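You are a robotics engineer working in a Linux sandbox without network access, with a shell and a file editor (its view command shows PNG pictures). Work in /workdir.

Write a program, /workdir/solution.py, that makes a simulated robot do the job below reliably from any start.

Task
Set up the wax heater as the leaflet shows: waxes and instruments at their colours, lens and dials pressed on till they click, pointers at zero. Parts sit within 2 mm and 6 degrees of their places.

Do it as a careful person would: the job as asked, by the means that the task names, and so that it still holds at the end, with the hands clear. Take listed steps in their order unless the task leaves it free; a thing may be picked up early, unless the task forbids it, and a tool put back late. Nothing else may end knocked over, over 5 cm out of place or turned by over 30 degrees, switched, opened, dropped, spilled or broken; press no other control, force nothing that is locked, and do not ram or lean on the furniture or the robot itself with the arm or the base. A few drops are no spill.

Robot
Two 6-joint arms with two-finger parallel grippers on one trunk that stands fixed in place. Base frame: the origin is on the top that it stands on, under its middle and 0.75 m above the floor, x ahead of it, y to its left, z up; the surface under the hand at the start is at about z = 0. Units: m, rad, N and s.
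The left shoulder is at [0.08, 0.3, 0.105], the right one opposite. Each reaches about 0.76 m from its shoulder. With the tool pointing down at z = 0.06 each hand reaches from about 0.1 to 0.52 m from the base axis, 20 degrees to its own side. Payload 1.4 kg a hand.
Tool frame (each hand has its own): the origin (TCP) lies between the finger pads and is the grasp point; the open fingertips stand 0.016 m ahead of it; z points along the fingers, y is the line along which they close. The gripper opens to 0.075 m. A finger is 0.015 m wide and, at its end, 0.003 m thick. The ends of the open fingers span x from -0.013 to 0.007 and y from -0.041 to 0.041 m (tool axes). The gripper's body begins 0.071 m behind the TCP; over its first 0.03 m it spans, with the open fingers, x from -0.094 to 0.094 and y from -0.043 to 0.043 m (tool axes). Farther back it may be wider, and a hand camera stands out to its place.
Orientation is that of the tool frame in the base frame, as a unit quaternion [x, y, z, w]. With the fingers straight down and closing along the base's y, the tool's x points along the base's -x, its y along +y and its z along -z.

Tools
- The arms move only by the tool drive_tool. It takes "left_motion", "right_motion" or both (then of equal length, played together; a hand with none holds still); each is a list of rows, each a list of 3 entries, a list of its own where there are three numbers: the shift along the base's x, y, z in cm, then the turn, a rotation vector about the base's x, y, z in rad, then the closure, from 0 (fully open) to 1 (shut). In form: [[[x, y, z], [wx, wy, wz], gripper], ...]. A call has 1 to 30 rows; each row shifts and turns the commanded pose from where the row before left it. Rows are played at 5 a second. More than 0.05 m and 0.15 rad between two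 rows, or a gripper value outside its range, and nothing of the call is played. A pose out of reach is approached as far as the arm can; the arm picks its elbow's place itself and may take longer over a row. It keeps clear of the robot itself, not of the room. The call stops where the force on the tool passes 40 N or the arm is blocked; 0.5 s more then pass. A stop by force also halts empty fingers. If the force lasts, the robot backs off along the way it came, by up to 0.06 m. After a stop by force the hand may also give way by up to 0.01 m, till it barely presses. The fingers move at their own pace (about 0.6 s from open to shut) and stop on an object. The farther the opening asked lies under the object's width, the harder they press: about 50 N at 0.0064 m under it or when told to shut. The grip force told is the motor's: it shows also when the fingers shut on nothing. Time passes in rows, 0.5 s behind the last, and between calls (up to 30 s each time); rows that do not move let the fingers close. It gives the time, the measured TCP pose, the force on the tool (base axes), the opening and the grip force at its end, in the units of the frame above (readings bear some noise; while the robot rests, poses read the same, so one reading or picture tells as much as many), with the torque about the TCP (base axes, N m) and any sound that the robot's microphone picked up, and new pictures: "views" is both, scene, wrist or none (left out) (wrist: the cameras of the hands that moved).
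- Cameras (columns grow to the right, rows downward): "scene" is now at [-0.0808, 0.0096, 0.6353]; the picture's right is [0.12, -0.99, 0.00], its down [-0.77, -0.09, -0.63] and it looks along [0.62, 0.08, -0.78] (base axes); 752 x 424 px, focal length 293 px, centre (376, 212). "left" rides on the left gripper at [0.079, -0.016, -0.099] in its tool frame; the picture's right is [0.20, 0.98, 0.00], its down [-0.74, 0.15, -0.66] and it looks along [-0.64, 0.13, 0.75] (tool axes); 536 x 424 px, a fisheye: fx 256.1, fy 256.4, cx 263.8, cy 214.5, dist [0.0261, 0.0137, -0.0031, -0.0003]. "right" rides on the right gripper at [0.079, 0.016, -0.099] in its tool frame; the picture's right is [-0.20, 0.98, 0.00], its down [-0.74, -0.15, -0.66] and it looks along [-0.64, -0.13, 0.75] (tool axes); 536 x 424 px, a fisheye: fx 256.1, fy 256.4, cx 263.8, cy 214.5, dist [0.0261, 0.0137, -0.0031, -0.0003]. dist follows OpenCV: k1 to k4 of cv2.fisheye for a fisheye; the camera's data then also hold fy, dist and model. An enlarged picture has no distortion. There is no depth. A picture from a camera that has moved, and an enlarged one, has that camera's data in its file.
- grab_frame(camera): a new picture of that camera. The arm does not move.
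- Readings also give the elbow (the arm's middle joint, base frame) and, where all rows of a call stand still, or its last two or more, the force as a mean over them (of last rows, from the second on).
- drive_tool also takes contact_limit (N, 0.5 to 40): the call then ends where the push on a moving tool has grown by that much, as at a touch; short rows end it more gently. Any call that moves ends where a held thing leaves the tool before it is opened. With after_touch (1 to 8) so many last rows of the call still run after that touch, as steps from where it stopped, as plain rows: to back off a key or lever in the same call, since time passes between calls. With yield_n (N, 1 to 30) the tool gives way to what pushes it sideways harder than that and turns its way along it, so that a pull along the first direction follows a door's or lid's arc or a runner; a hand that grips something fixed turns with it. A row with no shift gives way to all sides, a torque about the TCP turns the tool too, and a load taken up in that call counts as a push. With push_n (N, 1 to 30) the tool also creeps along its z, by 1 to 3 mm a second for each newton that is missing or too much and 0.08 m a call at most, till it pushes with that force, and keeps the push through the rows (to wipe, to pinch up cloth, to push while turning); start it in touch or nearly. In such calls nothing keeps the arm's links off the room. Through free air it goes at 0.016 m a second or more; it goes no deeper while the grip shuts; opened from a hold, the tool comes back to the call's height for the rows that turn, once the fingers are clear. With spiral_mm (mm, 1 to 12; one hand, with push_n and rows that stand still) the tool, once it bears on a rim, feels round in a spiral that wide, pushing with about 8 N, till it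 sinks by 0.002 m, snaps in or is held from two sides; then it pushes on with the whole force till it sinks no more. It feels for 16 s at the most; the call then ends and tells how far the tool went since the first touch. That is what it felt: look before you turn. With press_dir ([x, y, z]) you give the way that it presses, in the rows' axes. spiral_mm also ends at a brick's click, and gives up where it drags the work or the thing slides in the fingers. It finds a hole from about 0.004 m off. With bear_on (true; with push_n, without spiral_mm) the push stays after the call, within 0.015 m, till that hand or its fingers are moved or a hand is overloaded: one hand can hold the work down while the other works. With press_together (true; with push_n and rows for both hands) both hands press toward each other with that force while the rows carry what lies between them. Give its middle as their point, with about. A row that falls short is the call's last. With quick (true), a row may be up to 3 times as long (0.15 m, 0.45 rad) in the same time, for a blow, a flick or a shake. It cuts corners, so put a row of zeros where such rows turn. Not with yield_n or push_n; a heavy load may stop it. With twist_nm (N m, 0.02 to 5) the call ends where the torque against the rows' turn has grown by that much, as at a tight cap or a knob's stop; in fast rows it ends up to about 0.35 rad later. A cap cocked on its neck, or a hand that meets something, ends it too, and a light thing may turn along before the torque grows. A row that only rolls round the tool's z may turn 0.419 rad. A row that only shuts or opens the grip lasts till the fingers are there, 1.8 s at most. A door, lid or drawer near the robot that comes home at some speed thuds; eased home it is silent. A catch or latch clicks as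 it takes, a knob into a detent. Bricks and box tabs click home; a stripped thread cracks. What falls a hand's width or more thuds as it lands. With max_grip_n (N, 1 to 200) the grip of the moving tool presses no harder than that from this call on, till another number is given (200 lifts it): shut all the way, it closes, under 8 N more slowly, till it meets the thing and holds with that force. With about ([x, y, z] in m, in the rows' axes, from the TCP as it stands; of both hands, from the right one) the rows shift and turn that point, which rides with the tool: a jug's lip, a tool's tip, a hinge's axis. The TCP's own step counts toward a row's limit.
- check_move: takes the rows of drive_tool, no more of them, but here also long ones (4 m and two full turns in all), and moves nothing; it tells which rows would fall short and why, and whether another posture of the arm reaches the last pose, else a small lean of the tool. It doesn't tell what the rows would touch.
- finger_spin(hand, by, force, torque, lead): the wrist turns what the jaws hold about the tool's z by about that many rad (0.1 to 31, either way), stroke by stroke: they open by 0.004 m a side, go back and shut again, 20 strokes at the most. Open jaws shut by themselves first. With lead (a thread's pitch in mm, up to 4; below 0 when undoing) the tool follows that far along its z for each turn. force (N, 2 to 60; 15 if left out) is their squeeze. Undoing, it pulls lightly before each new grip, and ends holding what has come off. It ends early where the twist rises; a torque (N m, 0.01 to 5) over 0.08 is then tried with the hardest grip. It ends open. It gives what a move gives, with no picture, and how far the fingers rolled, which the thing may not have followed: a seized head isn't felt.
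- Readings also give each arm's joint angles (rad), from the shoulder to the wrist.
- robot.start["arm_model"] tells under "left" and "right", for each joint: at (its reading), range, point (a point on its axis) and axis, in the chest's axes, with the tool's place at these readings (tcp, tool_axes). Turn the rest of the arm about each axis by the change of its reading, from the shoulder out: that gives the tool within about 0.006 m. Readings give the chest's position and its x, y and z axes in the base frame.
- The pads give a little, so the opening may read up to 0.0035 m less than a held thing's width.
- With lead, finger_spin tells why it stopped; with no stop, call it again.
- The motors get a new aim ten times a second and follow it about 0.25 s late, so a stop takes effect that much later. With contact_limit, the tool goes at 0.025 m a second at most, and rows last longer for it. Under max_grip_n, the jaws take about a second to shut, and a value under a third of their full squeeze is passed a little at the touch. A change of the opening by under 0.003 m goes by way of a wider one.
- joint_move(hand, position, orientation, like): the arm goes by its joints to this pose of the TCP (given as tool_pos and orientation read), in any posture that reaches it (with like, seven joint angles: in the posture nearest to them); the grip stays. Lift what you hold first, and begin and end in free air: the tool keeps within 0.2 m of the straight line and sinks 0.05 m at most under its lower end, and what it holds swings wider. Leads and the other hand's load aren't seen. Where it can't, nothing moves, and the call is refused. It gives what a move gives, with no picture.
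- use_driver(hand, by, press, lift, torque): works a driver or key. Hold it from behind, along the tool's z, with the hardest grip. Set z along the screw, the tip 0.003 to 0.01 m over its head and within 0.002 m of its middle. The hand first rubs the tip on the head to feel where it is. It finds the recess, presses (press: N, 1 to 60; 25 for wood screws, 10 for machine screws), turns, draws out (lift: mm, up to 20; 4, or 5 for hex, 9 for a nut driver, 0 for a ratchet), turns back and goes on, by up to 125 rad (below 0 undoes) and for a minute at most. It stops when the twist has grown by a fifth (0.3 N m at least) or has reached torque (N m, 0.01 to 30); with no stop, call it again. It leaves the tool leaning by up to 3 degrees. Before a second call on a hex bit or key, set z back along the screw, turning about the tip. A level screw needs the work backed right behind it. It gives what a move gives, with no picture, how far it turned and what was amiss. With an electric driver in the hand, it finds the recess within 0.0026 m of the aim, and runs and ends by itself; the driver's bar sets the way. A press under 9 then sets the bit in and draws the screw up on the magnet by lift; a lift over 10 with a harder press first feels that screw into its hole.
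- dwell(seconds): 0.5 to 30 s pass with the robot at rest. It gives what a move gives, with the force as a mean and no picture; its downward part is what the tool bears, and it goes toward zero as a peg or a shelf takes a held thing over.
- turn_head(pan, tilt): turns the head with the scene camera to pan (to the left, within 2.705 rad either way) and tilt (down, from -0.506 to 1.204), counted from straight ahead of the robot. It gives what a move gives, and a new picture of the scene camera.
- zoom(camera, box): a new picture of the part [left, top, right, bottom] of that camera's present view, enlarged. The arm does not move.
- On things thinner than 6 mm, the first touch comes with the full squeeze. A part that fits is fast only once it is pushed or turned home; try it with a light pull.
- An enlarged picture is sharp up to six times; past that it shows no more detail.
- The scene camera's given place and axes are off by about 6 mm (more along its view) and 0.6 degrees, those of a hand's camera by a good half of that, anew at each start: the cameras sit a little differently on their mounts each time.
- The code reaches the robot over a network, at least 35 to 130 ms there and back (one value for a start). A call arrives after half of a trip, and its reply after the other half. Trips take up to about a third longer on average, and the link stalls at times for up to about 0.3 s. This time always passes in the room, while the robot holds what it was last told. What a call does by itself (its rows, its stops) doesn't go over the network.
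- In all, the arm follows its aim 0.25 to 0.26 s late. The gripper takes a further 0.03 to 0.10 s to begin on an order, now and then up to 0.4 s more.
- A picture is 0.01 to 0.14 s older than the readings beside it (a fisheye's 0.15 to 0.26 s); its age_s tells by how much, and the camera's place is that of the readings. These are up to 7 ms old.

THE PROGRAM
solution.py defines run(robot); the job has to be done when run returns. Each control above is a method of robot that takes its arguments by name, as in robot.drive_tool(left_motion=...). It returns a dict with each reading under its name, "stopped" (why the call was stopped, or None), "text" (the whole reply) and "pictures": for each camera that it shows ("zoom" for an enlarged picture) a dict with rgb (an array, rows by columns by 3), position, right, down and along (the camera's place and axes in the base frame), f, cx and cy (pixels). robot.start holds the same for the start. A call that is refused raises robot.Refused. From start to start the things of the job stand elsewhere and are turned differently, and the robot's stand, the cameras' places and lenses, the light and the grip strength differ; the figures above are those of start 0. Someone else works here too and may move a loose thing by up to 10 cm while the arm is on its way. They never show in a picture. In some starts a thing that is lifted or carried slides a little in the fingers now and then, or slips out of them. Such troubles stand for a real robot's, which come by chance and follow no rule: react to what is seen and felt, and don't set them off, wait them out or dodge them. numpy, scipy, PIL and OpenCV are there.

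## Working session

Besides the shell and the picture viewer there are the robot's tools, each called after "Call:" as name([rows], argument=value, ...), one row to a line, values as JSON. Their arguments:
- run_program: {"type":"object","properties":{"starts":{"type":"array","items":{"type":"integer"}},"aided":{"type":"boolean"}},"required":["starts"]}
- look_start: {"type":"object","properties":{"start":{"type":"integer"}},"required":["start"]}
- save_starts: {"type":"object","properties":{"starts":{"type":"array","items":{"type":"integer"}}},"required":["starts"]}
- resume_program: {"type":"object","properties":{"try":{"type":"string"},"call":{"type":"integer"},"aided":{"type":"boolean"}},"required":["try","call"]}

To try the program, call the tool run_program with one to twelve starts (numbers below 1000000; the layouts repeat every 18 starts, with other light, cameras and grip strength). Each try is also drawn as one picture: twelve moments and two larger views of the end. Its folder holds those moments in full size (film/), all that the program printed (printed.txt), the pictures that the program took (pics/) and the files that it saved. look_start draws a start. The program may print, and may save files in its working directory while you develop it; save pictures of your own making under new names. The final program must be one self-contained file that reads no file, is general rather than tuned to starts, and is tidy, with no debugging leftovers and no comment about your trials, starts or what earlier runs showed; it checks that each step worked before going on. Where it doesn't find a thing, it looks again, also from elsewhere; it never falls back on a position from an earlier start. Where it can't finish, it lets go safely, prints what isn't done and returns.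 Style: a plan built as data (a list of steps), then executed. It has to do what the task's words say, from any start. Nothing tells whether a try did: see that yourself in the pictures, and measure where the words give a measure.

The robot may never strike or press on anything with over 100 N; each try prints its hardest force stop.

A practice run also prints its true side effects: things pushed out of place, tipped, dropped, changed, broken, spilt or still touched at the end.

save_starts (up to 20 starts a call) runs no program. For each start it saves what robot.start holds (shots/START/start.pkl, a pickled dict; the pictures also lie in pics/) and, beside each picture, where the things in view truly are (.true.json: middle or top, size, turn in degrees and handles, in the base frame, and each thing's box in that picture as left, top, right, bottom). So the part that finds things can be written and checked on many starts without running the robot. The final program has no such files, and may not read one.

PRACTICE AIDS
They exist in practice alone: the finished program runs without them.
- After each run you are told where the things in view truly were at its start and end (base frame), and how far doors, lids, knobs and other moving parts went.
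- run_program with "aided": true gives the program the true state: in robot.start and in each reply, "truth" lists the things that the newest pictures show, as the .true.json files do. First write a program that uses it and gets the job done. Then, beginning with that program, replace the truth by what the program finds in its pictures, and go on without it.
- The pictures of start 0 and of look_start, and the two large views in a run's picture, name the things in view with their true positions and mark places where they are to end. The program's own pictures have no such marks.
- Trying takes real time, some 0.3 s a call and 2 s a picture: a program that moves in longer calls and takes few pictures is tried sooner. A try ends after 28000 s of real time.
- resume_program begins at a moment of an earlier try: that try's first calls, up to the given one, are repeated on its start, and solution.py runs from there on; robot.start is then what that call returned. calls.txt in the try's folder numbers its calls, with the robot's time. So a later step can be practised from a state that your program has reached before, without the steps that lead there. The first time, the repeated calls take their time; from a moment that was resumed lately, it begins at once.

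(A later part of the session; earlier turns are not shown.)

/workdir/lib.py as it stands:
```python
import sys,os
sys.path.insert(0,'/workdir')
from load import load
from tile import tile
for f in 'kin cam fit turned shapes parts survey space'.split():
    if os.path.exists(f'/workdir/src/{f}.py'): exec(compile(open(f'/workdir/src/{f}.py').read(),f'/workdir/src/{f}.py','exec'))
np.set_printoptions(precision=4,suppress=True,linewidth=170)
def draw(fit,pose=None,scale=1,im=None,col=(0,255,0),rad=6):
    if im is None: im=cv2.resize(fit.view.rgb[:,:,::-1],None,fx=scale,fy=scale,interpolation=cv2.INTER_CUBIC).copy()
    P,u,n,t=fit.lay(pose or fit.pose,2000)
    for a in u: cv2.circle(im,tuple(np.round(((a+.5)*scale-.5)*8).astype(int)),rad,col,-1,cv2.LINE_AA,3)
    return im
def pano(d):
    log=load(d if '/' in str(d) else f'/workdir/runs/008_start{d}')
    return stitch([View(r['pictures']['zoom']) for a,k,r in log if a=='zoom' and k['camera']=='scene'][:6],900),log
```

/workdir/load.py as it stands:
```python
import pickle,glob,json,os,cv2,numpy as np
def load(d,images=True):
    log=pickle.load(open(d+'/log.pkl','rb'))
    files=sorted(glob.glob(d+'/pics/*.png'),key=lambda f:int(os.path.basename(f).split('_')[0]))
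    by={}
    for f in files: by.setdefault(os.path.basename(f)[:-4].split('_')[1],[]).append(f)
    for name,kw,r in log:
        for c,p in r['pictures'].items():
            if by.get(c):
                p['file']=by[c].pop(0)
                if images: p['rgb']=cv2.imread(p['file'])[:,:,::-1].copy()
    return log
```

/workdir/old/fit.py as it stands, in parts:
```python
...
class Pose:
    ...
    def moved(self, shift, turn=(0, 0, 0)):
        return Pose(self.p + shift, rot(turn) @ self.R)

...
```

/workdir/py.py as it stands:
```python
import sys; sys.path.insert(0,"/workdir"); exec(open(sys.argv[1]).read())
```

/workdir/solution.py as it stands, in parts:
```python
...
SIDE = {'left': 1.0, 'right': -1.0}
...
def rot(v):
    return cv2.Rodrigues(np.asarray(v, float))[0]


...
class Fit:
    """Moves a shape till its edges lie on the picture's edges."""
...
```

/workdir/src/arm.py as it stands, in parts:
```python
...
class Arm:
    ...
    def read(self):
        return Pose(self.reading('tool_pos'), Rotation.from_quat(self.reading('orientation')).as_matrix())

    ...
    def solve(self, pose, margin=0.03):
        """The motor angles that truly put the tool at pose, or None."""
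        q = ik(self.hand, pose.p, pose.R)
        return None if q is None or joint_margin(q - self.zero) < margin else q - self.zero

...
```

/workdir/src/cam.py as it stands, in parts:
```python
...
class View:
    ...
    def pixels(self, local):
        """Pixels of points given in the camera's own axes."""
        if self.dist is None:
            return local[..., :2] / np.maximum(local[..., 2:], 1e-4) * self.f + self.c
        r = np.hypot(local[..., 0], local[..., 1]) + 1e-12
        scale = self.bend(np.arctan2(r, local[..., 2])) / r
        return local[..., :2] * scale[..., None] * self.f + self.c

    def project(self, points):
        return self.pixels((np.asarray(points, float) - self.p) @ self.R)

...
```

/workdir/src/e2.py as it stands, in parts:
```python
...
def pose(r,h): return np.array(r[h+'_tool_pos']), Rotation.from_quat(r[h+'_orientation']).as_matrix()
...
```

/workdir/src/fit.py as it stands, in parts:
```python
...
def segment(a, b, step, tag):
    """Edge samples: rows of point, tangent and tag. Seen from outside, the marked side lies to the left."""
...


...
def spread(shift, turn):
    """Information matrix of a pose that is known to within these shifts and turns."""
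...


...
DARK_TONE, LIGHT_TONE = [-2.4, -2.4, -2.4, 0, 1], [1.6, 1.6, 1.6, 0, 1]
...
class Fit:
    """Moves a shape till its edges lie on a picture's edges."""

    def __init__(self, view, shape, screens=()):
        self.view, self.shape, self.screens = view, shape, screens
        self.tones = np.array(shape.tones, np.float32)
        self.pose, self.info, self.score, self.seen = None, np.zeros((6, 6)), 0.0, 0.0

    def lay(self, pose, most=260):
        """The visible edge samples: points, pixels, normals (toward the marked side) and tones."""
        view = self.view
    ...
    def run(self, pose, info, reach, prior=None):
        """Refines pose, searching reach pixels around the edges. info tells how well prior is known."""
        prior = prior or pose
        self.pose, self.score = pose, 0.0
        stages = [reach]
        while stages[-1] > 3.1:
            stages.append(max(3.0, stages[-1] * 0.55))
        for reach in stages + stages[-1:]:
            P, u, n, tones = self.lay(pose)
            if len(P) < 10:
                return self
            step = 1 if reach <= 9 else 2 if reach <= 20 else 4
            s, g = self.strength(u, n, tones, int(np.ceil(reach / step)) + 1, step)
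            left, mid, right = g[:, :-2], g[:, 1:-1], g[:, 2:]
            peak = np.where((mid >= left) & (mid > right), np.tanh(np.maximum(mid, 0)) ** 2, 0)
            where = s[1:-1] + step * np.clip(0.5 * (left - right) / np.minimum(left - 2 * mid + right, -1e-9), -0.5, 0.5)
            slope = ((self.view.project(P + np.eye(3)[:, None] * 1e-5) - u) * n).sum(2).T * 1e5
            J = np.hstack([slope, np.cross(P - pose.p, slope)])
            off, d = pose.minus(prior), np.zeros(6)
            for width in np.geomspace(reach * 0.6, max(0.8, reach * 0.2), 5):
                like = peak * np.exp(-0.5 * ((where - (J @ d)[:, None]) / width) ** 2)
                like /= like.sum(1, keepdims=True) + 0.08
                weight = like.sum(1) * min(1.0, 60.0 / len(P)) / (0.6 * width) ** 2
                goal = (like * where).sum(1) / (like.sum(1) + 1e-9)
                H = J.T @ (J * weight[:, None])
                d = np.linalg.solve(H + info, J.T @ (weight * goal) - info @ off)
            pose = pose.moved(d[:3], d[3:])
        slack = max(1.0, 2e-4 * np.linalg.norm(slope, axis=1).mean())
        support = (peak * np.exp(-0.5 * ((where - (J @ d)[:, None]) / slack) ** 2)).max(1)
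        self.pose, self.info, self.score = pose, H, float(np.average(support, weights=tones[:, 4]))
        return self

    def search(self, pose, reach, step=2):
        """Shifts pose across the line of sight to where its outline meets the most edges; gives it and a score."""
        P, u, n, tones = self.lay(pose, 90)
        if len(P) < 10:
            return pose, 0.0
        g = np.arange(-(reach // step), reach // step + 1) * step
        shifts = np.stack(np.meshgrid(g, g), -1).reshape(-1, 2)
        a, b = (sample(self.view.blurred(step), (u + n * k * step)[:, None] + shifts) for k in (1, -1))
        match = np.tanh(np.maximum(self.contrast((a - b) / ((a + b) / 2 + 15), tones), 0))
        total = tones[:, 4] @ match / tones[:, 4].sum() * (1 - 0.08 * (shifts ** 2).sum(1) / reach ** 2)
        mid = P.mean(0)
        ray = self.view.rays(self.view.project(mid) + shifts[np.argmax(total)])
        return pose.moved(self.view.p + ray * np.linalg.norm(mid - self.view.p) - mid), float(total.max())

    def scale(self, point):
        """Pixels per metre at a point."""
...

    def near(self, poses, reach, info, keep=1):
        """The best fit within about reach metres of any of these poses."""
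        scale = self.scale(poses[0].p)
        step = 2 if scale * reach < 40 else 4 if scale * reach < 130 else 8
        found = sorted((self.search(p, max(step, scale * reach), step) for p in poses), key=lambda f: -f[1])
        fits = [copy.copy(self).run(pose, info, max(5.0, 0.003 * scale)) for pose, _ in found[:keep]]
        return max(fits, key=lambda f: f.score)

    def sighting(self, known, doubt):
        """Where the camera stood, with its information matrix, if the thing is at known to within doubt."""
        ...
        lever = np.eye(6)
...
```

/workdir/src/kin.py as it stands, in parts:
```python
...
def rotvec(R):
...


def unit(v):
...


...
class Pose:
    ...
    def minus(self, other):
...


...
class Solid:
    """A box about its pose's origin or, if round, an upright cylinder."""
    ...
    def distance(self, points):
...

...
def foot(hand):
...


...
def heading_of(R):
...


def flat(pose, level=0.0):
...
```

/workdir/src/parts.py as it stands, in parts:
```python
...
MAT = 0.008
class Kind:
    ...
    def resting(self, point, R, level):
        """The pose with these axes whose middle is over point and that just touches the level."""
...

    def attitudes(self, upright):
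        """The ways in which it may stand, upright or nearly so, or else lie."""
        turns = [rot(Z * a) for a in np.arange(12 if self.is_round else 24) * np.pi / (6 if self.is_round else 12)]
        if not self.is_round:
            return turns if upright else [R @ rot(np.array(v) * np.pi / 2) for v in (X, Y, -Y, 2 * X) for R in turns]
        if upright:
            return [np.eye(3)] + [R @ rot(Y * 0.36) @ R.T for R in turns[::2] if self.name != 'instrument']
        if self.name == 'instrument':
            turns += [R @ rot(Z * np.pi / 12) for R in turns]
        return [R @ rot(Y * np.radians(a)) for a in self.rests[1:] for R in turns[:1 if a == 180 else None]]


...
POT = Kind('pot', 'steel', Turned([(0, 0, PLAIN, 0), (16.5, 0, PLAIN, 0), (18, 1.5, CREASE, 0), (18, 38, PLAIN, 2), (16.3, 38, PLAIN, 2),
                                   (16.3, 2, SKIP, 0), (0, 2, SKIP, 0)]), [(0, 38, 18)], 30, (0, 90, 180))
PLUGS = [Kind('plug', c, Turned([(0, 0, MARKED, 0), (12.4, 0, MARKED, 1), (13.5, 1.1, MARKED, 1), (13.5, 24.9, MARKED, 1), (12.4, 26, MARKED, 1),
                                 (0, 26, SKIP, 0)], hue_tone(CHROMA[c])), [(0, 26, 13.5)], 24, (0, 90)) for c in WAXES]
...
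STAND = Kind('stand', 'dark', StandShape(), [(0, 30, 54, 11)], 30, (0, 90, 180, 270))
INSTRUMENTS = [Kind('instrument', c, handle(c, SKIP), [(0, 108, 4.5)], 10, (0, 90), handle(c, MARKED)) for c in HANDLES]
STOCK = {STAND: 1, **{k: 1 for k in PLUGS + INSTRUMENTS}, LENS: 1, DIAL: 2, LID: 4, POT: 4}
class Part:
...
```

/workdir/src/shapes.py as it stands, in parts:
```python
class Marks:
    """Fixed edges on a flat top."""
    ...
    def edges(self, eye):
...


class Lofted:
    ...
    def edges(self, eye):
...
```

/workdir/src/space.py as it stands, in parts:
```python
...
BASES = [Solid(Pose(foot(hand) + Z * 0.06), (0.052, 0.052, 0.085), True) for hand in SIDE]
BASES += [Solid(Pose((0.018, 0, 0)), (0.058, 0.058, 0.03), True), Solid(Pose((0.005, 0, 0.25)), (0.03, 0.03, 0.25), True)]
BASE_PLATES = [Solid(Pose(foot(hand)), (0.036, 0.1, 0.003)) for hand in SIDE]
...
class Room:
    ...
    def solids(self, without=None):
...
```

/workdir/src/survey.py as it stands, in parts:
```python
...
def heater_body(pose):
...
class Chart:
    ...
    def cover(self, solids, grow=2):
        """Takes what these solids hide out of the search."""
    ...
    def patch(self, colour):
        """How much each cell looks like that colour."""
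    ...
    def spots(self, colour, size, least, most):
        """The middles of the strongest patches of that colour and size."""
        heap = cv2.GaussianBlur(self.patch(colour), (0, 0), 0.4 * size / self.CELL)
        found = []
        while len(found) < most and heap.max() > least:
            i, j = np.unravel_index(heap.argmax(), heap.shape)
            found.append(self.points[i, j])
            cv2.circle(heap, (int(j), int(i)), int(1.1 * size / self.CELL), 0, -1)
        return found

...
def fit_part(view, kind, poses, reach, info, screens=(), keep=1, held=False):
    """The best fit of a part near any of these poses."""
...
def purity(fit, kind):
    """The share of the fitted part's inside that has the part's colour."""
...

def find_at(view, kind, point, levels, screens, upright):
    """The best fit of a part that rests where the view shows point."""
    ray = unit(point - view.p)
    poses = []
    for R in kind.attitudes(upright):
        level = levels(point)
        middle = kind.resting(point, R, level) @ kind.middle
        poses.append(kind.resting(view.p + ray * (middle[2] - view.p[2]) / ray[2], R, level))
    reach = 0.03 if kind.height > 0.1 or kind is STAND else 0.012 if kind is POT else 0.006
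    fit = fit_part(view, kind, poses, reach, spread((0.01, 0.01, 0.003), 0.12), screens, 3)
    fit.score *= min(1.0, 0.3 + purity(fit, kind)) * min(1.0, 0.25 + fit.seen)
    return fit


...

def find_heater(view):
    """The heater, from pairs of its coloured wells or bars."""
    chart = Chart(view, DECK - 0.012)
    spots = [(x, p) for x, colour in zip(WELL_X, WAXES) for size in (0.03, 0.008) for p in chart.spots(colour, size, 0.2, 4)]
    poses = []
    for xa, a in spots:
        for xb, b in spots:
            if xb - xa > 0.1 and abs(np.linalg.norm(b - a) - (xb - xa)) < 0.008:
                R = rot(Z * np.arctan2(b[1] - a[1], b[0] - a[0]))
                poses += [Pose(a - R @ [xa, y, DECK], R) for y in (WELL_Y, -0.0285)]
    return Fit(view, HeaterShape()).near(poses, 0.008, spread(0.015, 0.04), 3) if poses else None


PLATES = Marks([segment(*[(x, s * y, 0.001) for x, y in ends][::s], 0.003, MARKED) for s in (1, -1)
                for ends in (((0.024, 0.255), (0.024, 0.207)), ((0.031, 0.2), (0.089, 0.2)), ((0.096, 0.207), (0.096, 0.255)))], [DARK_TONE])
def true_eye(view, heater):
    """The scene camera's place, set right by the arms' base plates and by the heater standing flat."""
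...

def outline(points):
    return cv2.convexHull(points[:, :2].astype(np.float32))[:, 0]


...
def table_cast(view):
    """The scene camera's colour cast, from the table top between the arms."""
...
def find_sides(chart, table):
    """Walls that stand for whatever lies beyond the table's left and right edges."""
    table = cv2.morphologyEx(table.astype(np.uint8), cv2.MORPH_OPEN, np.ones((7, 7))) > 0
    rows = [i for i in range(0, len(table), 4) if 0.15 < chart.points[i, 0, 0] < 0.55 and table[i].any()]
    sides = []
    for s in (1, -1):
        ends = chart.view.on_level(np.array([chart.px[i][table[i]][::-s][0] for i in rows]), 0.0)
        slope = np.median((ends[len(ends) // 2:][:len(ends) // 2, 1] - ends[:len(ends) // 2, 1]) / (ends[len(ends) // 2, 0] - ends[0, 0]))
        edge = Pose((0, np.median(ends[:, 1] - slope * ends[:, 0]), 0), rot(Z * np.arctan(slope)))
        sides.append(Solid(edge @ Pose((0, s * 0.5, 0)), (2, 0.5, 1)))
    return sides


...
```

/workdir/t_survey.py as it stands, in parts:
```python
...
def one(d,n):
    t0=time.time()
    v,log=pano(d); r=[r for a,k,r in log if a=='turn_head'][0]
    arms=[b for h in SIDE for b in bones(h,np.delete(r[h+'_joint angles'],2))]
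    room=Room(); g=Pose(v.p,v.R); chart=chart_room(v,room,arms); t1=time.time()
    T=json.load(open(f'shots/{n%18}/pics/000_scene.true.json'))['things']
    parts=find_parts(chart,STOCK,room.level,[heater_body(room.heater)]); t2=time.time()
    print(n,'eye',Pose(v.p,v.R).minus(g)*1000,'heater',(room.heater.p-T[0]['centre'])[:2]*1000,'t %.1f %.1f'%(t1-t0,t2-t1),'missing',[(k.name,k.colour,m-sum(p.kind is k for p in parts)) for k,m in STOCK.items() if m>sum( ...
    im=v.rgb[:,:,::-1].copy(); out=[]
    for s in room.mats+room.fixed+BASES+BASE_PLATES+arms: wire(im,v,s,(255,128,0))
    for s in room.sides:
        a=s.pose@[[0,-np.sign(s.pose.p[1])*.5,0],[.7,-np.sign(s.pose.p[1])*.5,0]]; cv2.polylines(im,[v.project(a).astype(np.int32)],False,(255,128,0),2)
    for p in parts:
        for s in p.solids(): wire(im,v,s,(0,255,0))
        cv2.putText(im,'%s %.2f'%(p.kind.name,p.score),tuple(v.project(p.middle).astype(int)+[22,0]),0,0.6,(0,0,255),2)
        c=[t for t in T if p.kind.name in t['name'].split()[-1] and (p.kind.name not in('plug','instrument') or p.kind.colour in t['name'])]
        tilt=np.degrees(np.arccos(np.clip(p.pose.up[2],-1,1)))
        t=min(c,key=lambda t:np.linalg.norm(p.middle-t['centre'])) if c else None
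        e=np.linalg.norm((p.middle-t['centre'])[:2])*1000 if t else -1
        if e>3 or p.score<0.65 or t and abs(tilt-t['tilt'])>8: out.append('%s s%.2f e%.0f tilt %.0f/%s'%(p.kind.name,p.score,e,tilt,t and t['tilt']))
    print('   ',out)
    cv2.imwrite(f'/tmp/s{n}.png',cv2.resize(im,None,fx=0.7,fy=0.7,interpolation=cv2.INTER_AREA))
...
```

View /tmp/t.png

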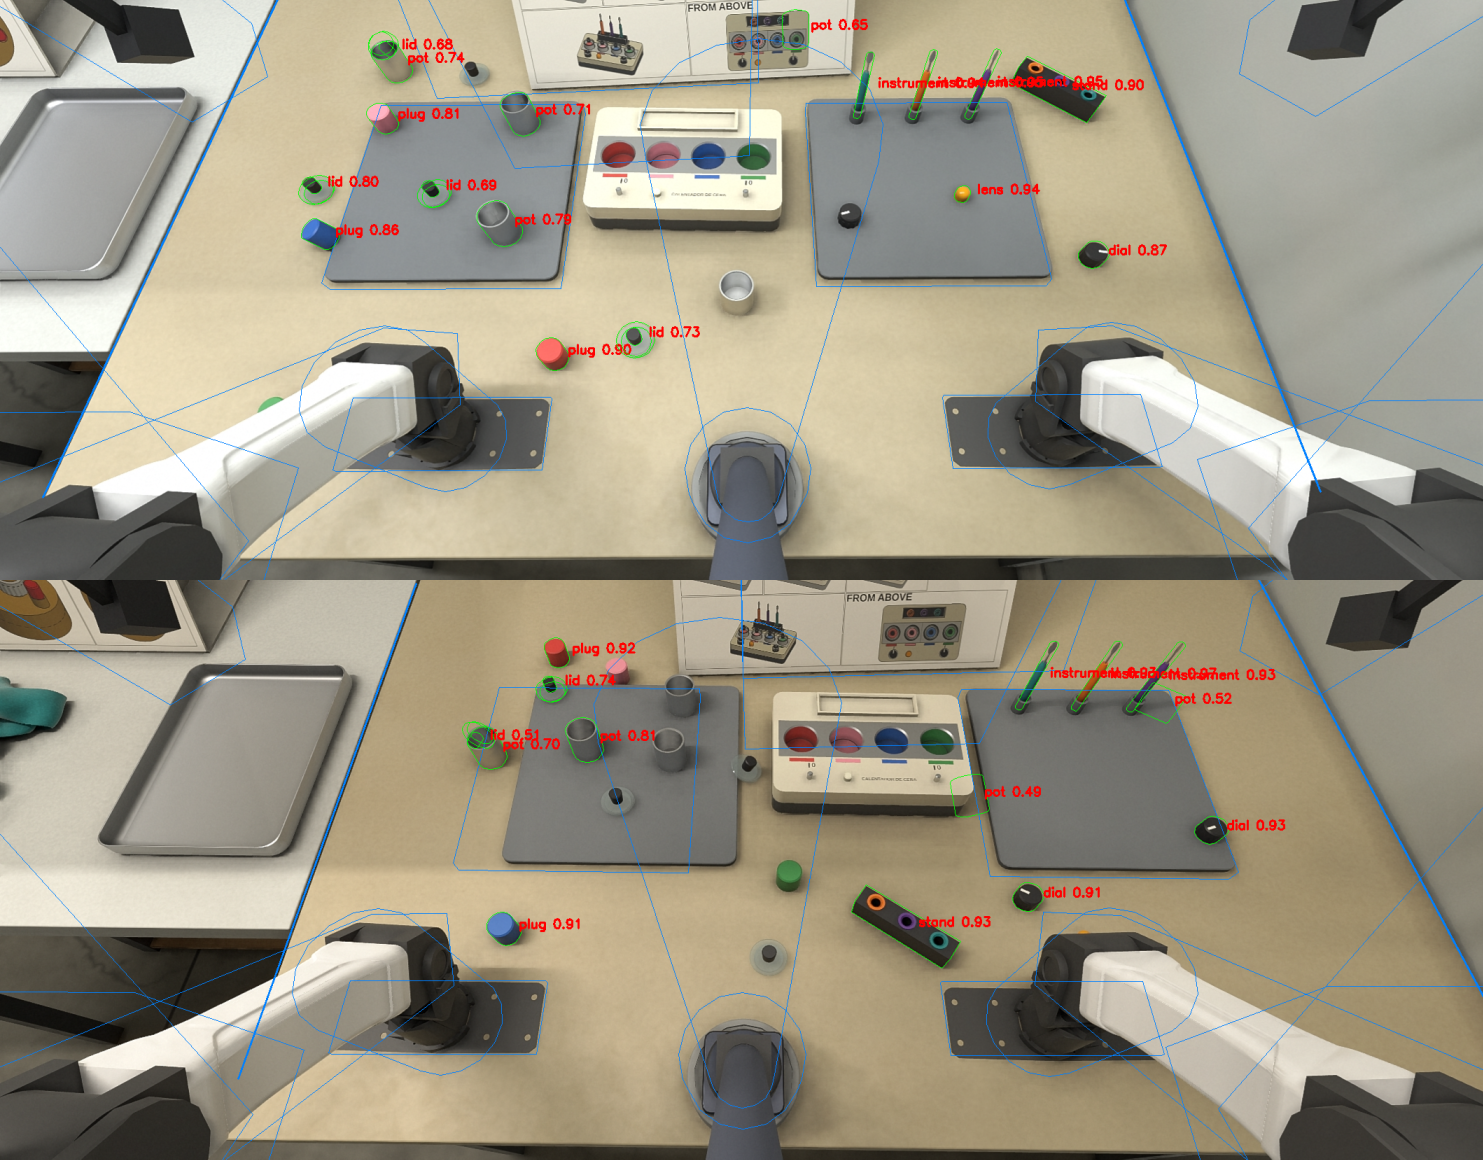

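```bash
cd /workdir; python3 - <<'E'
s=open('src/space.py').read()
s=s.replace("BASES += [Solid(Pose((0.018, 0, 0)), (0.058, 0.058, 0.03), True), Solid(Pose((0.005, 0, 0.25)), (0.03, 0.03, 0.25), True)]","BASES += [Solid(Pose((0.015, 0, 0)), (0.052, 0.052, 0.05), True)]")
open('src/space.py','w').write(s)
s=open('src/fit.py').read()
s=s.replace("def search(self, pose, reach, step=2):\n        \"\"\"Shifts pose across the line of sight to where its outline meets the most edges; gives it and a score.\"\"\"","def search(self, pose, info, reach, step):\n        \"\"\"Shifts pose to where its outline meets the most edges; gives it and a score.\"\"\"")
s=s.replace('''        return pose.moved(self.view.p + ray * np.linalg.norm(mid - self.view.p) - mid), float(total.max())''','''        depth = ray @ info[:3, :3] @ (mid - self.view.p) / (ray @ info[:3, :3] @ ray)
        return pose.moved(self.view.p + ray * depth - mid), float(total.max())''')
s=s.replace("self.search(p, max(step, scale * reach), step)","self.search(p, info, max(step, scale * reach), step)")
open('src/fit.py','w').write(s)

s=open('src/parts.py').read()
s=s.replace('''    def attitudes(self, upright):''','''    def settled(self, R):
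        """The axes nearest to R in which the part lies flat."""
        ups = [np.array([np.sin(a), 0, np.cos(a)]) for a in np.radians(self.rests)]
        if self.is_round:
            ups = [rot(Z * np.arctan2(R[2, 1], R[2, 0])) @ up for up in ups]
        else:
            ups += [Y, -Y]
        up = R @ max(ups, key=lambda up: up @ R[2])
        return rot(np.cross(up, Z) / np.sinc(np.arccos(min(up[2], 1)) / np.pi)) @ R

    def attitudes(self, upright):''')
open('src/parts.py','w').write(s)

s=open('src/survey.py').read()
a=s.index('def find_at('); b=s.index('def find_heater(')
s=s[:a]+'''def fit_resting(view, kind, poses, reach, levels, screens, doubt, keep=1):
    """The best fit of a part that lies about; one that may well lie flat is taken to. doubt is that of the view's height."""
    fit = fit_part(view, kind, poses, reach, spread((0.03, 0.03, doubt + 0.001), 0.12), screens, keep)
    R, middle = kind.settled(fit.pose.R), fit.pose @ kind.middle
    if np.linalg.norm(rotvec(R @ fit.pose.R.T)) < 0.2:
        prior = kind.resting(middle, R, levels(middle))
        start = prior.moved(middle - prior @ kind.middle)
        level = copy.copy(fit).run(start, spread((0.03, 0.03, doubt), (0.012, 0.012, 0.2)), 4, prior)
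        fit = level if level.score > fit.score - 0.06 else fit
    overturned = fit.pose.up[2] < -0.5 and kind not in PLUGS
    fit.score *= min(1.0, 0.3 + purity(fit, kind)) * min(1.0, 0.25 + fit.seen) * (0.8 if overturned else 1.0)
    return fit


def find_at(view, kind, point, levels, screens, upright):
    """The best fit of a part that rests where the view shows point."""
    ray, level = unit(point - view.p), levels(point)
    poses = []
    for R in kind.attitudes(upright):
        middle = kind.resting(point, R, level) @ kind.middle
        poses.append(kind.resting(view.p + ray * (middle[2] - view.p[2]) / ray[2], R, level))
    reach = 0.03 if kind.height > 0.1 or kind is STAND else 0.012 if kind is POT else 0.006
    if upright and kind in INSTRUMENTS:
        poses = [Pose([*poses[0].p[:2], MAT])]
    return fit_resting(view, kind, poses, reach, levels, screens, 0.001, 3)


def find_parts(chart, wanted, levels, screens, least=0.5):
    """Looks for so many parts of each kind: first standing ones, then, of those still missing, lying ones."""
    found = []
    for upright in (True, False):
        for kind in STOCK:
            missing = wanted.get(kind, 0) - sum(p.kind is kind and (p.score > 0.68 or upright) for p in found)
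            if missing <= 0:
                continue
            spots = chart.spots(kind.colour, kind.blot, 0.2, 2 * missing + (8 if kind is POT else 3))
            fits = [find_at(chart.view, kind, point, levels, screens, upright) for point in spots]
            found += [Part(kind, f.pose, f.score - (0 if upright else 0.04)) for f in fits if f.score > least]
            found = distinct(found, wanted, chart.view.p)
            chart.cover([s for p in found if p.kind is kind and p.score > 0.68 for s in p.solids()], 3)
    return found


def distinct(parts, wanted, eye):
    """The best of these finds that neither stand in one another's place nor hide behind one another."""
    kept = []
    for part in sorted(parts, key=lambda p: -p.score - 0.15 * (p.kind is STAND)):
        sight = part.middle + np.linspace(-0.02, 0.06, 41)[:, None] * unit(eye - part.middle)
        clash = any(s.distance(sight).min() < 0 for other in kept for s in other.solids() if other.kind not in INSTRUMENTS)
        clash |= any(s.distance(other.middle) < 0.003 for other in kept for s in part.solids())
        if not clash and sum(p.kind is part.kind for p in kept) < wanted.get(part.kind, 0):
            kept.append(part)
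    return kept


'''+s[b:]
open('src/survey.py','w').write(s)
E
python3 t_survey.py 0 1 2 3 4 5 6 7 8
```

```text
0 eye [-8.7922  5.1495 -0.4364  1.2227  0.4964 -3.3925] heater [-0.9531  0.2397] t 2.9 6.3 missing [('plug', 'green', 1)]
    ['stand s0.84 e7 tilt 2/0', 'instrument s0.94 e4 tilt 0/0', 'instrument s0.92 e4 tilt 0/0', 'plug s0.84 e7 tilt 22/24', 'lid s0.65 e10 tilt 4/0', 'pot s0.65 e1 tilt 4/0', 'lid s0.57 e431 tilt 23/0']
1 eye [-8.174  -7.8904 -3.6127 12.952  -5.1759  5.767 ] heater [-4.9605 -2.8494] t 2.4 5.1 missing [('lens', 'amber', 1)]
    ['stand s0.92 e4 tilt 2/0', 'instrument s0.95 e10 tilt 1/0', 'plug s0.91 e7 tilt 2/0', 'instrument s0.90 e12 tilt 1/0', 'pot s0.83 e4 tilt 1/0', 'plug s0.82 e3 tilt 1/0', 'pot s0.80 e3 tilt 1/0', 'lid s0.78 e7 tilt 4/0', 'plug s0.73 e4 tilt 2/0', 'lid s0.73 e5 tilt 17/0', 'lid s0.72 e9 tilt 22/22', 'pot s0.71 e4 tilt 1/0', 'pot s0.70 e5 tilt 1/0', 'lid s0.66 e4 tilt 0/0']
2 eye [ -6.7808  -8.8923  -0.3892  10.1847 -14.4276   6.3534] heater [-0.1913  0.1484] t 2.1 5.1 missing []
    ['plug s0.87 e4 tilt 2/0', 'lid s0.80 e6 tilt 2/0', 'lid s0.77 e8 tilt 3/0', 'lid s0.68 e3 tilt 2/0', 'lid s0.61 e1 tilt 0/0']
3 eye [17.3855 -6.7004  9.7682 -0.8312 23.5527 -2.8422] heater [-3.3499 -5.7446] t 2.0 6.5 missing [('pot', 'steel', 1)]
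    ['stand s0.89 e11 tilt 2/0', 'instrument s0.95 e9 tilt 1/0', 'instrument s0.94 e8 tilt 1/0', 'instrument s0.93 e12 tilt 12/0', 'plug s0.87 e3 tilt 1/0', 'dial s0.87 e7 tilt 4/0', 'pot s0.85 e3 tilt 1/0', 'plug s0.84 e4 tilt 1/0', 'plug s0.81 e5 tilt 35/90', 'dial s0.78 e160 tilt 26/0', 'lid s0.72 e217 tilt 100/0', 'lid s0.71 e7 tilt 6/0', 'plug s0.70 e3 tilt 32/90', 'lid s0.67 e6 tilt 0/0', 'lid s0.65 e4 tilt 0/0']
4 eye [ -4.4359   5.0081  -3.2034  -0.2191 -12.752   -1.844 ] heater [-0.4287  0.0182] t 1.9 5.7 missing []
    ['stand s0.90 e5 tilt 2/0', 'plug s0.93 e6 tilt 1/0', 'lid s0.83 e6 tilt 3/0', 'lid s0.79 e3 tilt 2/0', 'lid s0.79 e7 tilt 4/0', 'pot s0.75 e6 tilt 19/16', 'lid s0.71 e175 tilt 2/0', 'pot s0.65 e11 tilt 2/0', 'pot s0.64 e641 tilt 91/0']
5 eye [ 2.5177 -2.0996 -3.044  16.6528  0.375   5.1357] heater [-1.9054  1.8967] t 1.9 10.4 missing [('lid', 'dark', 4)]
    ['plug s0.93 e6 tilt 1/0', 'plug s0.88 e10 tilt 25/90', 'pot s0.80 e7 tilt 1/0', 'plug s0.79 e6 tilt 16/90', 'pot s0.76 e3 tilt 2/0', 'pot s0.64 e2 tilt 1/0', 'pot s0.62 e50 tilt 90/0']
6 eye [-6.2252 -7.2881  0.5484  8.5088 -5.0307 -4.4497] heater [-0.6656  0.8312] t 1.9 5.4 missing []
    ['plug s0.91 e11 tilt 2/0', 'lid s0.81 e6 tilt 2/0', 'pot s0.73 e3 tilt 0/0', 'pot s0.72 e7 tilt 20/15', 'lid s0.62 e1 tilt 0/0']
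7 eye [-11.6946  -9.743   -3.5962  18.7676 -13.1711   2.7742] heater [-1.6515  1.2446] t 1.9 6.3 missing [('dial', 'dark', 1)]
    ['stand s0.78 e7 tilt 1/0', 'plug s0.85 e4 tilt 3/0', 'plug s0.84 e9 tilt 2/0', 'plug s0.84 e8 tilt 3/0', 'lid s0.78 e8 tilt 3/0', 'lid s0.71 e5 tilt 1/0', 'lid s0.70 e7 tilt 2/0', 'pot s0.68 e3 tilt 1/0', 'pot s0.66 e9 tilt 3/0']
8 eye [ -8.7682 -11.232    0.1282  18.2629  -8.3825  -5.404 ] heater [1.1074 1.9672] t 2.1 6.7 missing [('dial', 'dark', 1), ('lid', 'dark', 1)]
    ['stand s0.81 e4 tilt 2/0', 'instrument s0.93 e6 tilt 1/0', 'instrument s0.91 e7 tilt 1/0', 'plug s0.88 e6 tilt 2/0', 'lid s0.83 e7 tilt 2/0', 'plug s0.81 e3 tilt 2/0', 'lid s0.76 e10 tilt 4/0', 'pot s0.71 e3 tilt 2/25', 'pot s0.68 e7 tilt 4/0', 'pot s0.57 e143 tilt 94/25']
```

```bash
cd /workdir; python3 tile.py 1 1 /tmp/s3.png /tmp/s5.png
```

```text
(no output)
```

View /tmp/t.png

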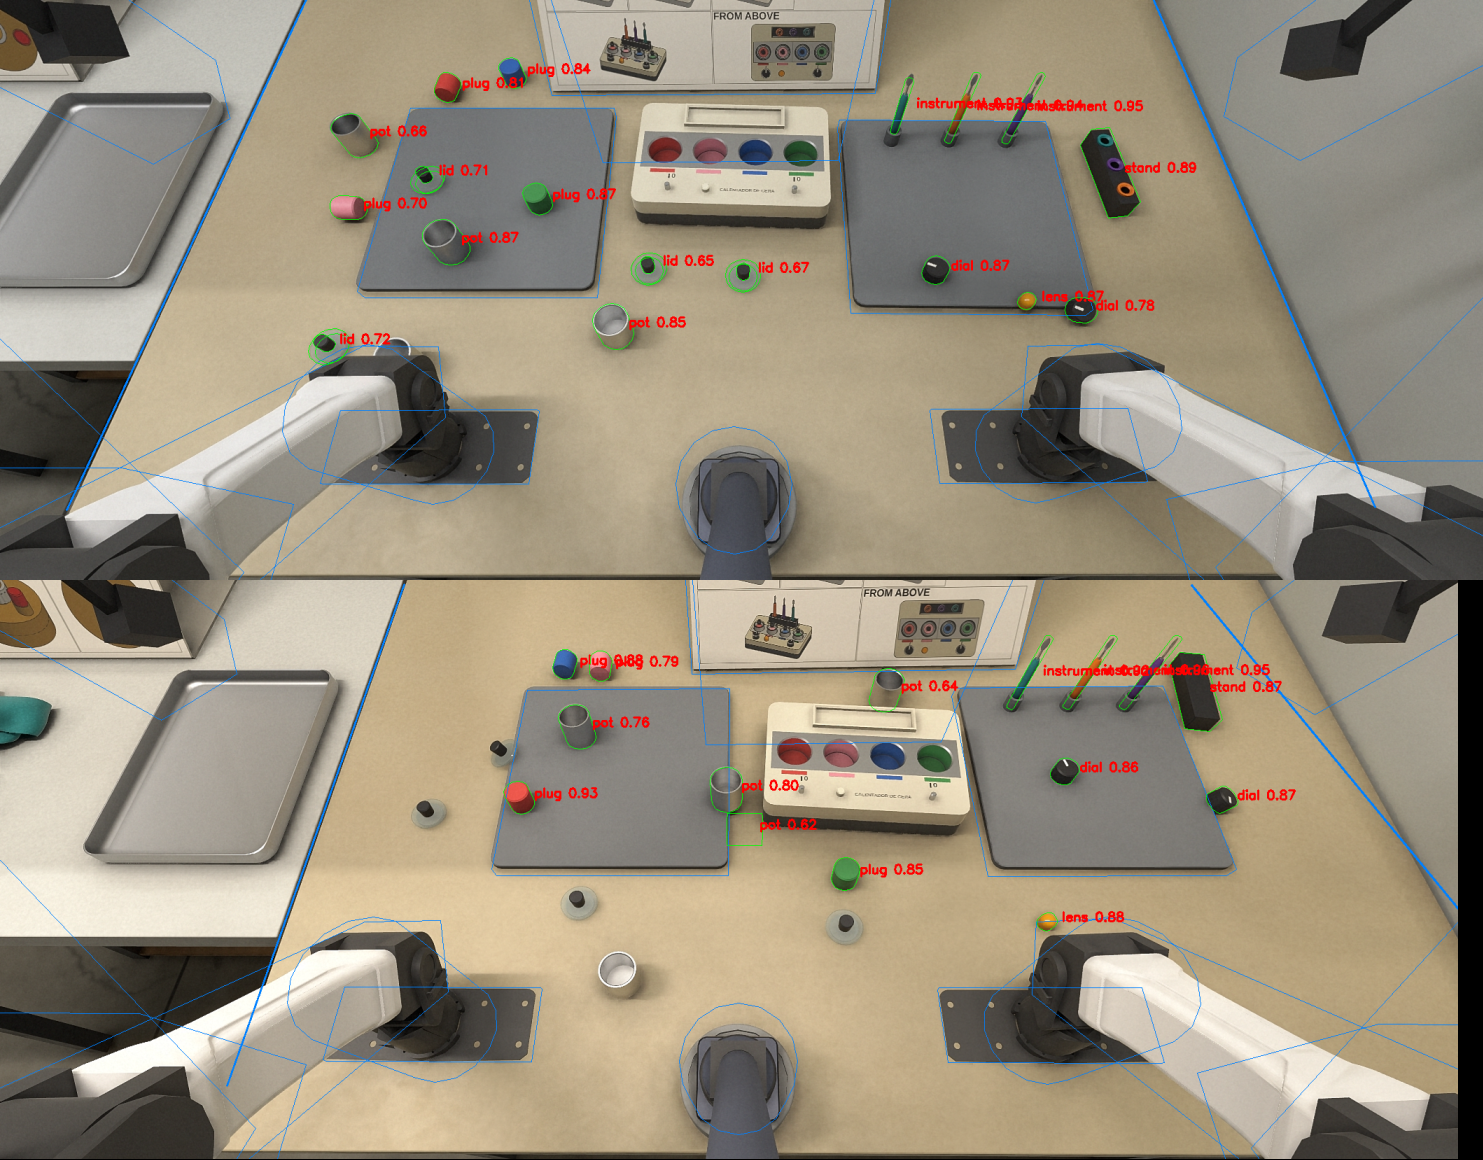

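```bash
cd /workdir; cat > /tmp/a.py <<'E'
from lib import *
import json
ims=[]
for n in range(9):
    v,log=pano(n); v.cast=table_cast(v); h=find_heater(v)
    T=json.load(open(f'shots/{n}/pics/000_scene.true.json'))['things'][0]
    o=Pose(Z*0); F=Fit(v,PLATES).near([o],0.025,spread(0.015,0.015))
    e=true_eye(v,h); G=e@Pose(v.p,v.R).inv
    print(n,'%.2f'%F.score,F.pose.minus(o)*1000,'after',(G@F.pose).minus(o)*1000,'heater',((G@h.pose).p-T['centre']+[0,0,.028])*1000,rotvec((G@h.pose).R@flat(G@h.pose).R.T)*1000)
    if n in (1,3):
        im=draw(F,scale=3,rad=8)
        for s in (1,-1):
            c=(v.project(F.pose@[0.06,s*0.23,0])*3).astype(int); ims.append(im[c[1]-190:c[1]+190,c[0]-200:c[0]+200])
cv2.imwrite('/tmp/t.png',np.hstack(ims))
E
python3 py.py /tmp/a.py
```

```text
0 0.87 [ 9.015  -5.2529  3.9215 -5.0328 63.3722  2.577 ] after [-0.1001  0.2998  3.4277 -3.7024 63.8754 -0.7744] heater [-0.9531  0.2397  2.8607] [ -7.2459 -11.8407   0.0415]
1 0.64 [  4.8658   2.1795   5.251  -52.0626  15.1728 -14.44  ] after [ -0.1656   2.828    2.244  -39.1167   9.9407  -8.7102] heater [-4.9605 -2.8494  1.321 ] [17.6487 -6.0204 -0.051 ]
2 0.87 [-2.1473  1.504   2.2396 -2.5435 75.2152 -5.4049] after [-0.0563 -0.4913  3.2906  7.4358 60.8059  1.3102] heater [-0.1913  0.1484  2.6116] [  7.3343 -13.9408  -0.0572]
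3 0.73 [ -2.0018   8.3426 -10.9675   0.4382   1.2016   2.968 ] after [ 0.5231  0.8758 -3.2048 -0.3564 24.7549  0.12  ] heater [-3.3499 -5.7446  5.5996] [-2.7291 22.8344 -0.0407]
4 0.88 [-3.4278 -4.6717  4.8616 -0.4347 71.1588  1.9186] after [-0.0374  0.0269  2.868  -0.6003 58.4074  0.0647] heater [-0.4287  0.0182  2.4376] [  0.3191 -11.4044  -0.0018]
5 0.75 [-2.4261 -8.9453  5.6947 -9.6626 52.9625 -4.551 ] after [-0.1203 -0.3431  2.5565  6.8494 53.3484  1.0264] heater [-1.9054  1.8967  4.3748] [13.9809 -0.5171  0.0022]
6 0.87 [ 3.029   2.016   2.6338  0.2996 66.7308  6.3594] after [-0.0726 -0.4621  3.7173  8.9374 61.6718  2.1958] heater [-0.6656  0.8312  2.9334] [  9.8746 -13.7297  -0.0703]
7 0.86 [ 3.566  -2.6253  5.9893 -8.2198 76.3486 -1.3481] after [-0.0608 -0.5766  3.7967 10.4409 63.1757  2.0869] heater [-1.6515  1.2446  3.4364] [ 11.7415 -12.1301   0.0696]
8 0.77 [  2.9096   3.1384   0.8537 -53.9015  18.083   -3.4206] after [ -0.6268   2.6645   1.9753 -35.5751   9.878   -8.883 ] heater [1.1074 1.9672 0.6357] [14.702  -3.946   0.0374]
```

View /tmp/t.png

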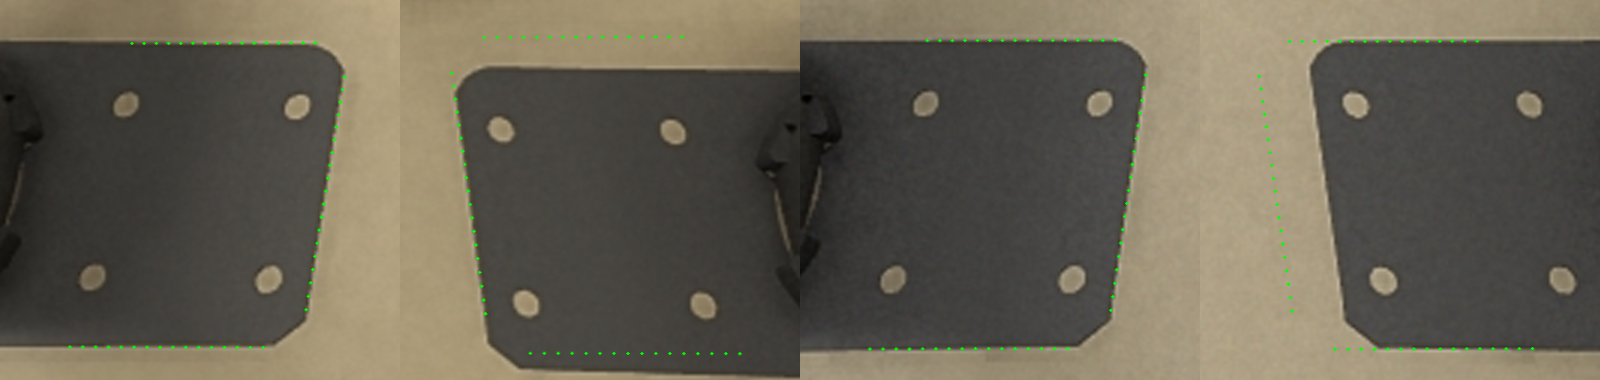

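```bash
cd /workdir; python3 - <<'E'
s=open('src/fit.py').read()
s=s.replace('''            J = np.hstack([slope, np.cross(P - pose.p, slope)])
            off, d = pose.minus(prior), np.zeros(6)
''','''            J = np.column_stack([slope, np.cross(P - pose.p, slope), np.ones(len(P))])
            off, d = np.append(pose.minus(prior), 0), np.zeros(7)
''')
s=s.replace("d = np.linalg.solve(H + info, J.T @ (weight * goal) - info @ off)\n            pose = pose.moved(d[:3], d[3:])","d = np.linalg.solve(H + known, J.T @ (weight * goal) - known @ off)\n            pose = pose.moved(d[:3], d[3:6])")
s=s.replace('''        stages = [reach]
''','''        known = np.pad(info, (0, 1))
        known[6, 6] = 1 / self.BLEED ** 2
        stages = [reach]
''')
s=s.replace("self.pose, self.info, self.score = pose, H, float(np.average(support, weights=tones[:, 4]))","self.info = H[:6, :6] - np.outer(H[6, :6], H[6, :6]) / (H[6, 6] + known[6, 6])\n        self.pose, self.score = pose, float(np.average(support, weights=tones[:, 4]))")
s=s.replace('''    """Moves a shape till its edges lie on a picture's edges."""
''','''    """Moves a shape till its edges lie on a picture's edges. Blur may swell the whole outline by about BLEED pixels."""
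    BLEED = 0.3
''')
open('src/fit.py','w').write(s)
s=open('src/survey.py').read()
a=s.index('PLATES ='); b=s.index('def outline(')
s=s[:a]+'''PLATE = Marks([segment((*a, 0.002), (*b, 0.002), 0.002, MARKED) for a, b in (
    ((-0.0355, 0.025), (-0.0355, -0.023)), ((-0.029, -0.03), (0.029, -0.03)), ((0.0355, -0.023), (0.0355, 0.025)))], [DARK_TONE])


def true_eye(view, heater):
    """The scene camera's place, set right by the arms' base plates and by the heater standing flat."""
    given = Pose(view.p, view.R)
    sightings = [(given, spread(0.007, 0.011)), heater.sighting(flat(heater.pose), spread((1, 1, 0.001), (0.008, 0.008, 1)))]
    for hand, s in SIDE.items():
        end = Pose(foot(hand) - s * Y * 0.07, rot(Z * np.pi * (s < 0)))
        plate = Fit(view, PLATE).near([end], 0.025, spread(0.01, 0.01))
        if plate.score > 0.6:
            sightings.append(plate.sighting(end, spread(0.0005, 0.1)))
    step = np.linalg.solve(sum(info for _, info in sightings), sum(info @ eye.minus(given) for eye, info in sightings))
    return given.moved(step[:3], step[3:])


'''+s[b:]
open('src/survey.py','w').write(s)
E
cat > /tmp/a.py <<'E'
from lib import *
import json
for n in range(9):
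    v,log=pano(n); v.cast=table_cast(v); h=find_heater(v)
    T=json.load(open(f'shots/{n}/pics/000_scene.true.json'))['things'][0]
    e=true_eye(v,h); G=e@Pose(v.p,v.R).inv; o=[]
    for hand,s in SIDE.items():
        end = Pose(foot(hand) - s * Y * 0.07, rot(Z * np.pi * (s < 0)));F=Fit(v, PLATE).near([end], 0.025, spread(0.01, 0.01)); o+=[F.score,*((G@F.pose).minus(end)[:3]*1000)]
    print(n,np.round(o,1),'heater',np.round(((G@h.pose).p-T['centre']+[0,0,.028])*1000,1),np.round(rotvec((G@h.pose).R@flat(G@h.pose).R.T)*1000),np.round(e.minus(Pose(v.p,v.R))*1000))
E
python3 py.py /tmp/a.py
```

```text
0 [ 1.   1.7  1.7 -6.3  1.   1.8 -1.9 -6.8] heater [-0.3  0.2  0.3] [-3. -1.  0.] [-2.  2.  2.  6. 10. -2.]
1 [ 1.   2.   2.2 -7.6  1.   2.1 -2.5 -8.5] heater [-0.9  0.3  0.4] [3. 2. 0.] [-0.  1. -3. -2.  3. 13.]
2 [ 1.   2.   2.3 -8.   1.   1.8 -2.2 -7.8] heater [0.3 0.1 0.2] [-2.  1. -0.] [ 2. -2.  2.  1. -1.  5.]
3 [ 1.   2.3  3.1 -9.7  1.   2.  -2.7 -8.5] heater [ 0.4 -0.5  0.2] [-2. -1.  0.] [ 6. -2. -7.  0. -1. -3.]
4 [ 1.   1.6  1.9 -6.6  1.   1.8 -2.2 -7.3] heater [ 0.3 -0.   0.1] [2. 1. 0.] [ 2.  3. -1.  2. -3. -1.]
5 [ 1.   2.1  2.6 -8.7  1.   2.1 -2.8 -8.8] heater [ 0.  -0.4  0.4] [2. 1. 0.] [ 4.  3. -8.  5.  0.  3.]
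6 [ 1.   1.6  1.9 -6.7  1.   1.9 -2.  -7.5] heater [-0.4  0.7  0.4] [ 2. -2. -0.] [ 2. -2.  2.  1.  7. -6.]
7 [ 1.   2.4  2.5 -9.3  1.   2.3 -2.5 -9.1] heater [-1.3  1.   0.9] [0. 5. 0.] [-1. -2. -1.  7.  4.  1.]
8 [ 1.   1.8  2.2 -7.6  1.   1.9 -2.  -7.2] heater [-0.3  0.8  0.5] [ 1.  5. -0.] [ -3.  -1.   1.   4.   0. -13.]
```

```bash
cd /workdir; python3 - <<'E'
s=open('src/survey.py').read()
s=s.replace("0.0355","0.035")
a=s.index('def fit_resting('); b=s.index('def distinct(')
s=s[:a]+'''def fit_resting(view, kind, poses, reach, room, screens, doubt, keep=1):
    """The best fit of a part that lies about; one that may well lie flat is taken to. doubt is that of the view's height."""
    fit = fit_part(view, kind, poses, reach, spread((0.03, 0.03, doubt + 0.001), 0.1), screens, keep)
    R, middle = kind.settled(fit.pose.R), fit.pose @ kind.middle
    prior = kind.resting(middle, R, room.level(middle))
    start = prior.moved(middle - prior @ kind.middle)
    level = copy.copy(fit).run(start, spread((0.03, 0.03, doubt), (0.012, 0.012, 0.2)), max(5.0, 0.002 * fit.scale(middle)), prior)
    uneven = len({room.level(p) for p in prior @ (kind.hull[::2] * 1.2)}) > 1
    fit.score -= 0.04 if uneven else 0.15
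    fit = max(fit, level, key=lambda f: f.score)
    overturned = fit.pose.up[2] < -0.5 and kind not in PLUGS
    fit.score *= min(1.0, 0.3 + purity(fit, kind)) * min(1.0, 0.25 + fit.seen) * (0.8 if overturned else 1.0)
    return fit


def find_at(view, kind, point, room, screens, upright, doubt):
    """The best fit of a part that rests where the view shows point."""
    ray, level = unit(point - view.p), room.level(point)
    poses = []
    for R in kind.attitudes(upright):
        middle = kind.resting(point, R, level) @ kind.middle
        poses.append(kind.resting(view.p + ray * (middle[2] - view.p[2]) / ray[2], R, level))
    reach = 0.03 if kind.height > 0.1 or kind is STAND else 0.016 if kind is POT else 0.008
    return fit_resting(view, kind, poses, reach, room, screens, doubt, 2)


def find_parts(chart, wanted, room, screens, doubt):
    """Looks for so many parts of each kind, standing and lying."""
    found = []
    for kind in (k for k in STOCK if wanted.get(k)):
        spots = chart.spots(kind.colour, kind.blot, 0.2, 3 * wanted[kind] + (6 if kind.colour in ('dark', 'steel') else 1))
        for upright in (True, False):
            sure = [p for p in found if p.kind is kind and p.score > 0.62 and kind not in PLUGS + [LENS, STAND]]
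            if len(sure) < wanted[kind]:
                fits = [find_at(chart.view, kind, point, room, screens, upright, doubt) for point in spots]
                found += [Part(kind, f.pose, f.score * (1 if upright or kind in PLUGS else 0.9)) for f in fits if f.score > 0.5]
                found = distinct(found, wanted, chart.view.p)
        chart.cover([s for p in found if p.kind is kind and p.score > 0.62 for s in p.solids()], 3)
    return found


'''+s[b:]
s=s.replace('''        heap = cv2.GaussianBlur(self.patch(colour), (0, 0), 0.4 * size / self.CELL)
''','''        heap = cv2.GaussianBlur(self.patch(colour), (0, 0), 0.4 * size / self.CELL)
        heap -= 0.5 * cv2.GaussianBlur(heap, (0, 0), 0.8 * size / self.CELL)
''').replace("while len(found) < most and heap.max() > least:","while len(found) < most and heap.max() > 0.7 * least:")
s=s.replace("0.15 < chart.points[i, 0, 0] < 0.55","0.2 < chart.points[i, 0, 0] < 0.48")
open('src/survey.py','w').write(s)
s=open('t_survey.py').read()
s=s.replace("room.level,[heater_body(room.heater)])","room,[heater_body(room.heater)],0.001)").replace("'eye',Pose(v.p,v.R).minus(g)*1000,","")
s=s.replace("'t %.1f","'sides',[(round(s.pose.p[1]-np.sign(s.pose.p[1])*.5,3),round(heading_of(s.pose.R),3)) for s in room.sides],'t %.1f").replace("print(n,","np.set_printoptions(legacy='1.25',precision=1);print(n,")
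open('t_survey.py','w').write(s)
E
python3 t_survey.py 0 1 2 3 4 > /tmp/o1 & python3 t_survey.py 5 6 7 8 > /tmp/o2; wait; cat /tmp/o1 /tmp/o2
```

```text
0 heater [-0.4  0.2] sides [(0.673, -0.0), (-0.544, 0.0)] t 3.2 16.7 missing [('plug', 'green', 1), ('lid', 'dark', 1)]
    ['pot s0.65 e1 tilt 4/0', 'lid s0.64 e2 tilt 1/0']
1 heater [-0.9  0.4] sides [(0.476, 0.0), (-0.741, 0.0)] t 2.6 12.6 missing [('lens', 'amber', 1)]
    ['instrument s0.94 e3 tilt 0/0', 'lid s0.70 e3 tilt 16/0', 'lid s0.67 e3 tilt 22/22']
2 heater [0.3 0.2] sides [(0.474, 0.0), (-0.745, 0.0)] t 2.0 12.7 missing []
    ['lid s0.65 e0 tilt 1/0']
3 heater [ 0.4 -0.5] sides [(0.624, 0.0), (-0.593, 0.0)] t 2.1 18.5 missing []
    ['dial s0.76 e155 tilt 26/0', 'lid s0.68 e216 tilt 1/0', 'lid s0.56 e5 tilt 4/0', 'pot s0.47 e73 tilt 90/0']
4 heater [ 0.3 -0. ] sides [(0.628, 0.0), (-0.591, 0.0)] t 2.1 16.0 missing []
    ['lid s0.82 e7 tilt 1/0', 'pot s0.75 e3 tilt 91/16', 'lid s0.74 e179 tilt 1/0', 'pot s0.65 e0 tilt 4/0', 'pot s0.61 e639 tilt 91/0']
5 heater [ 0.  -0.4] sides [(0.476, -0.0), (-0.747, 0.015)] t 3.3 17.8 missing []
    ['lid s0.70 e4 tilt 26/26', 'lid s0.64 e0 tilt 0/0', 'pot s0.62 e51 tilt 90/0']
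6 heater [-0.4  0.7] sides [(0.376, -0.0), (-0.842, -0.0)] t 2.7 16.8 missing []
    ['plug s0.89 e7 tilt 2/0', 'lid s0.65 e0 tilt 1/0', 'pot s0.61 e0 tilt 19/15']
7 heater [-1.4  1.1] sides [(0.376, 0.0), (-0.668, -0.339)] t 2.1 14.0 missing []
    ['plug s0.86 e2 tilt 90/0']
8 heater [-0.4  0.8] sides [(0.376, -0.0), (-0.842, -0.0)] t 2.1 16.1 missing [('dial', 'dark', 1)]
    []
```

```bash
cd /workdir; python3 tile.py 1 0.9 /tmp/s4.png /tmp/s7.png
```

```text
(no output)
```

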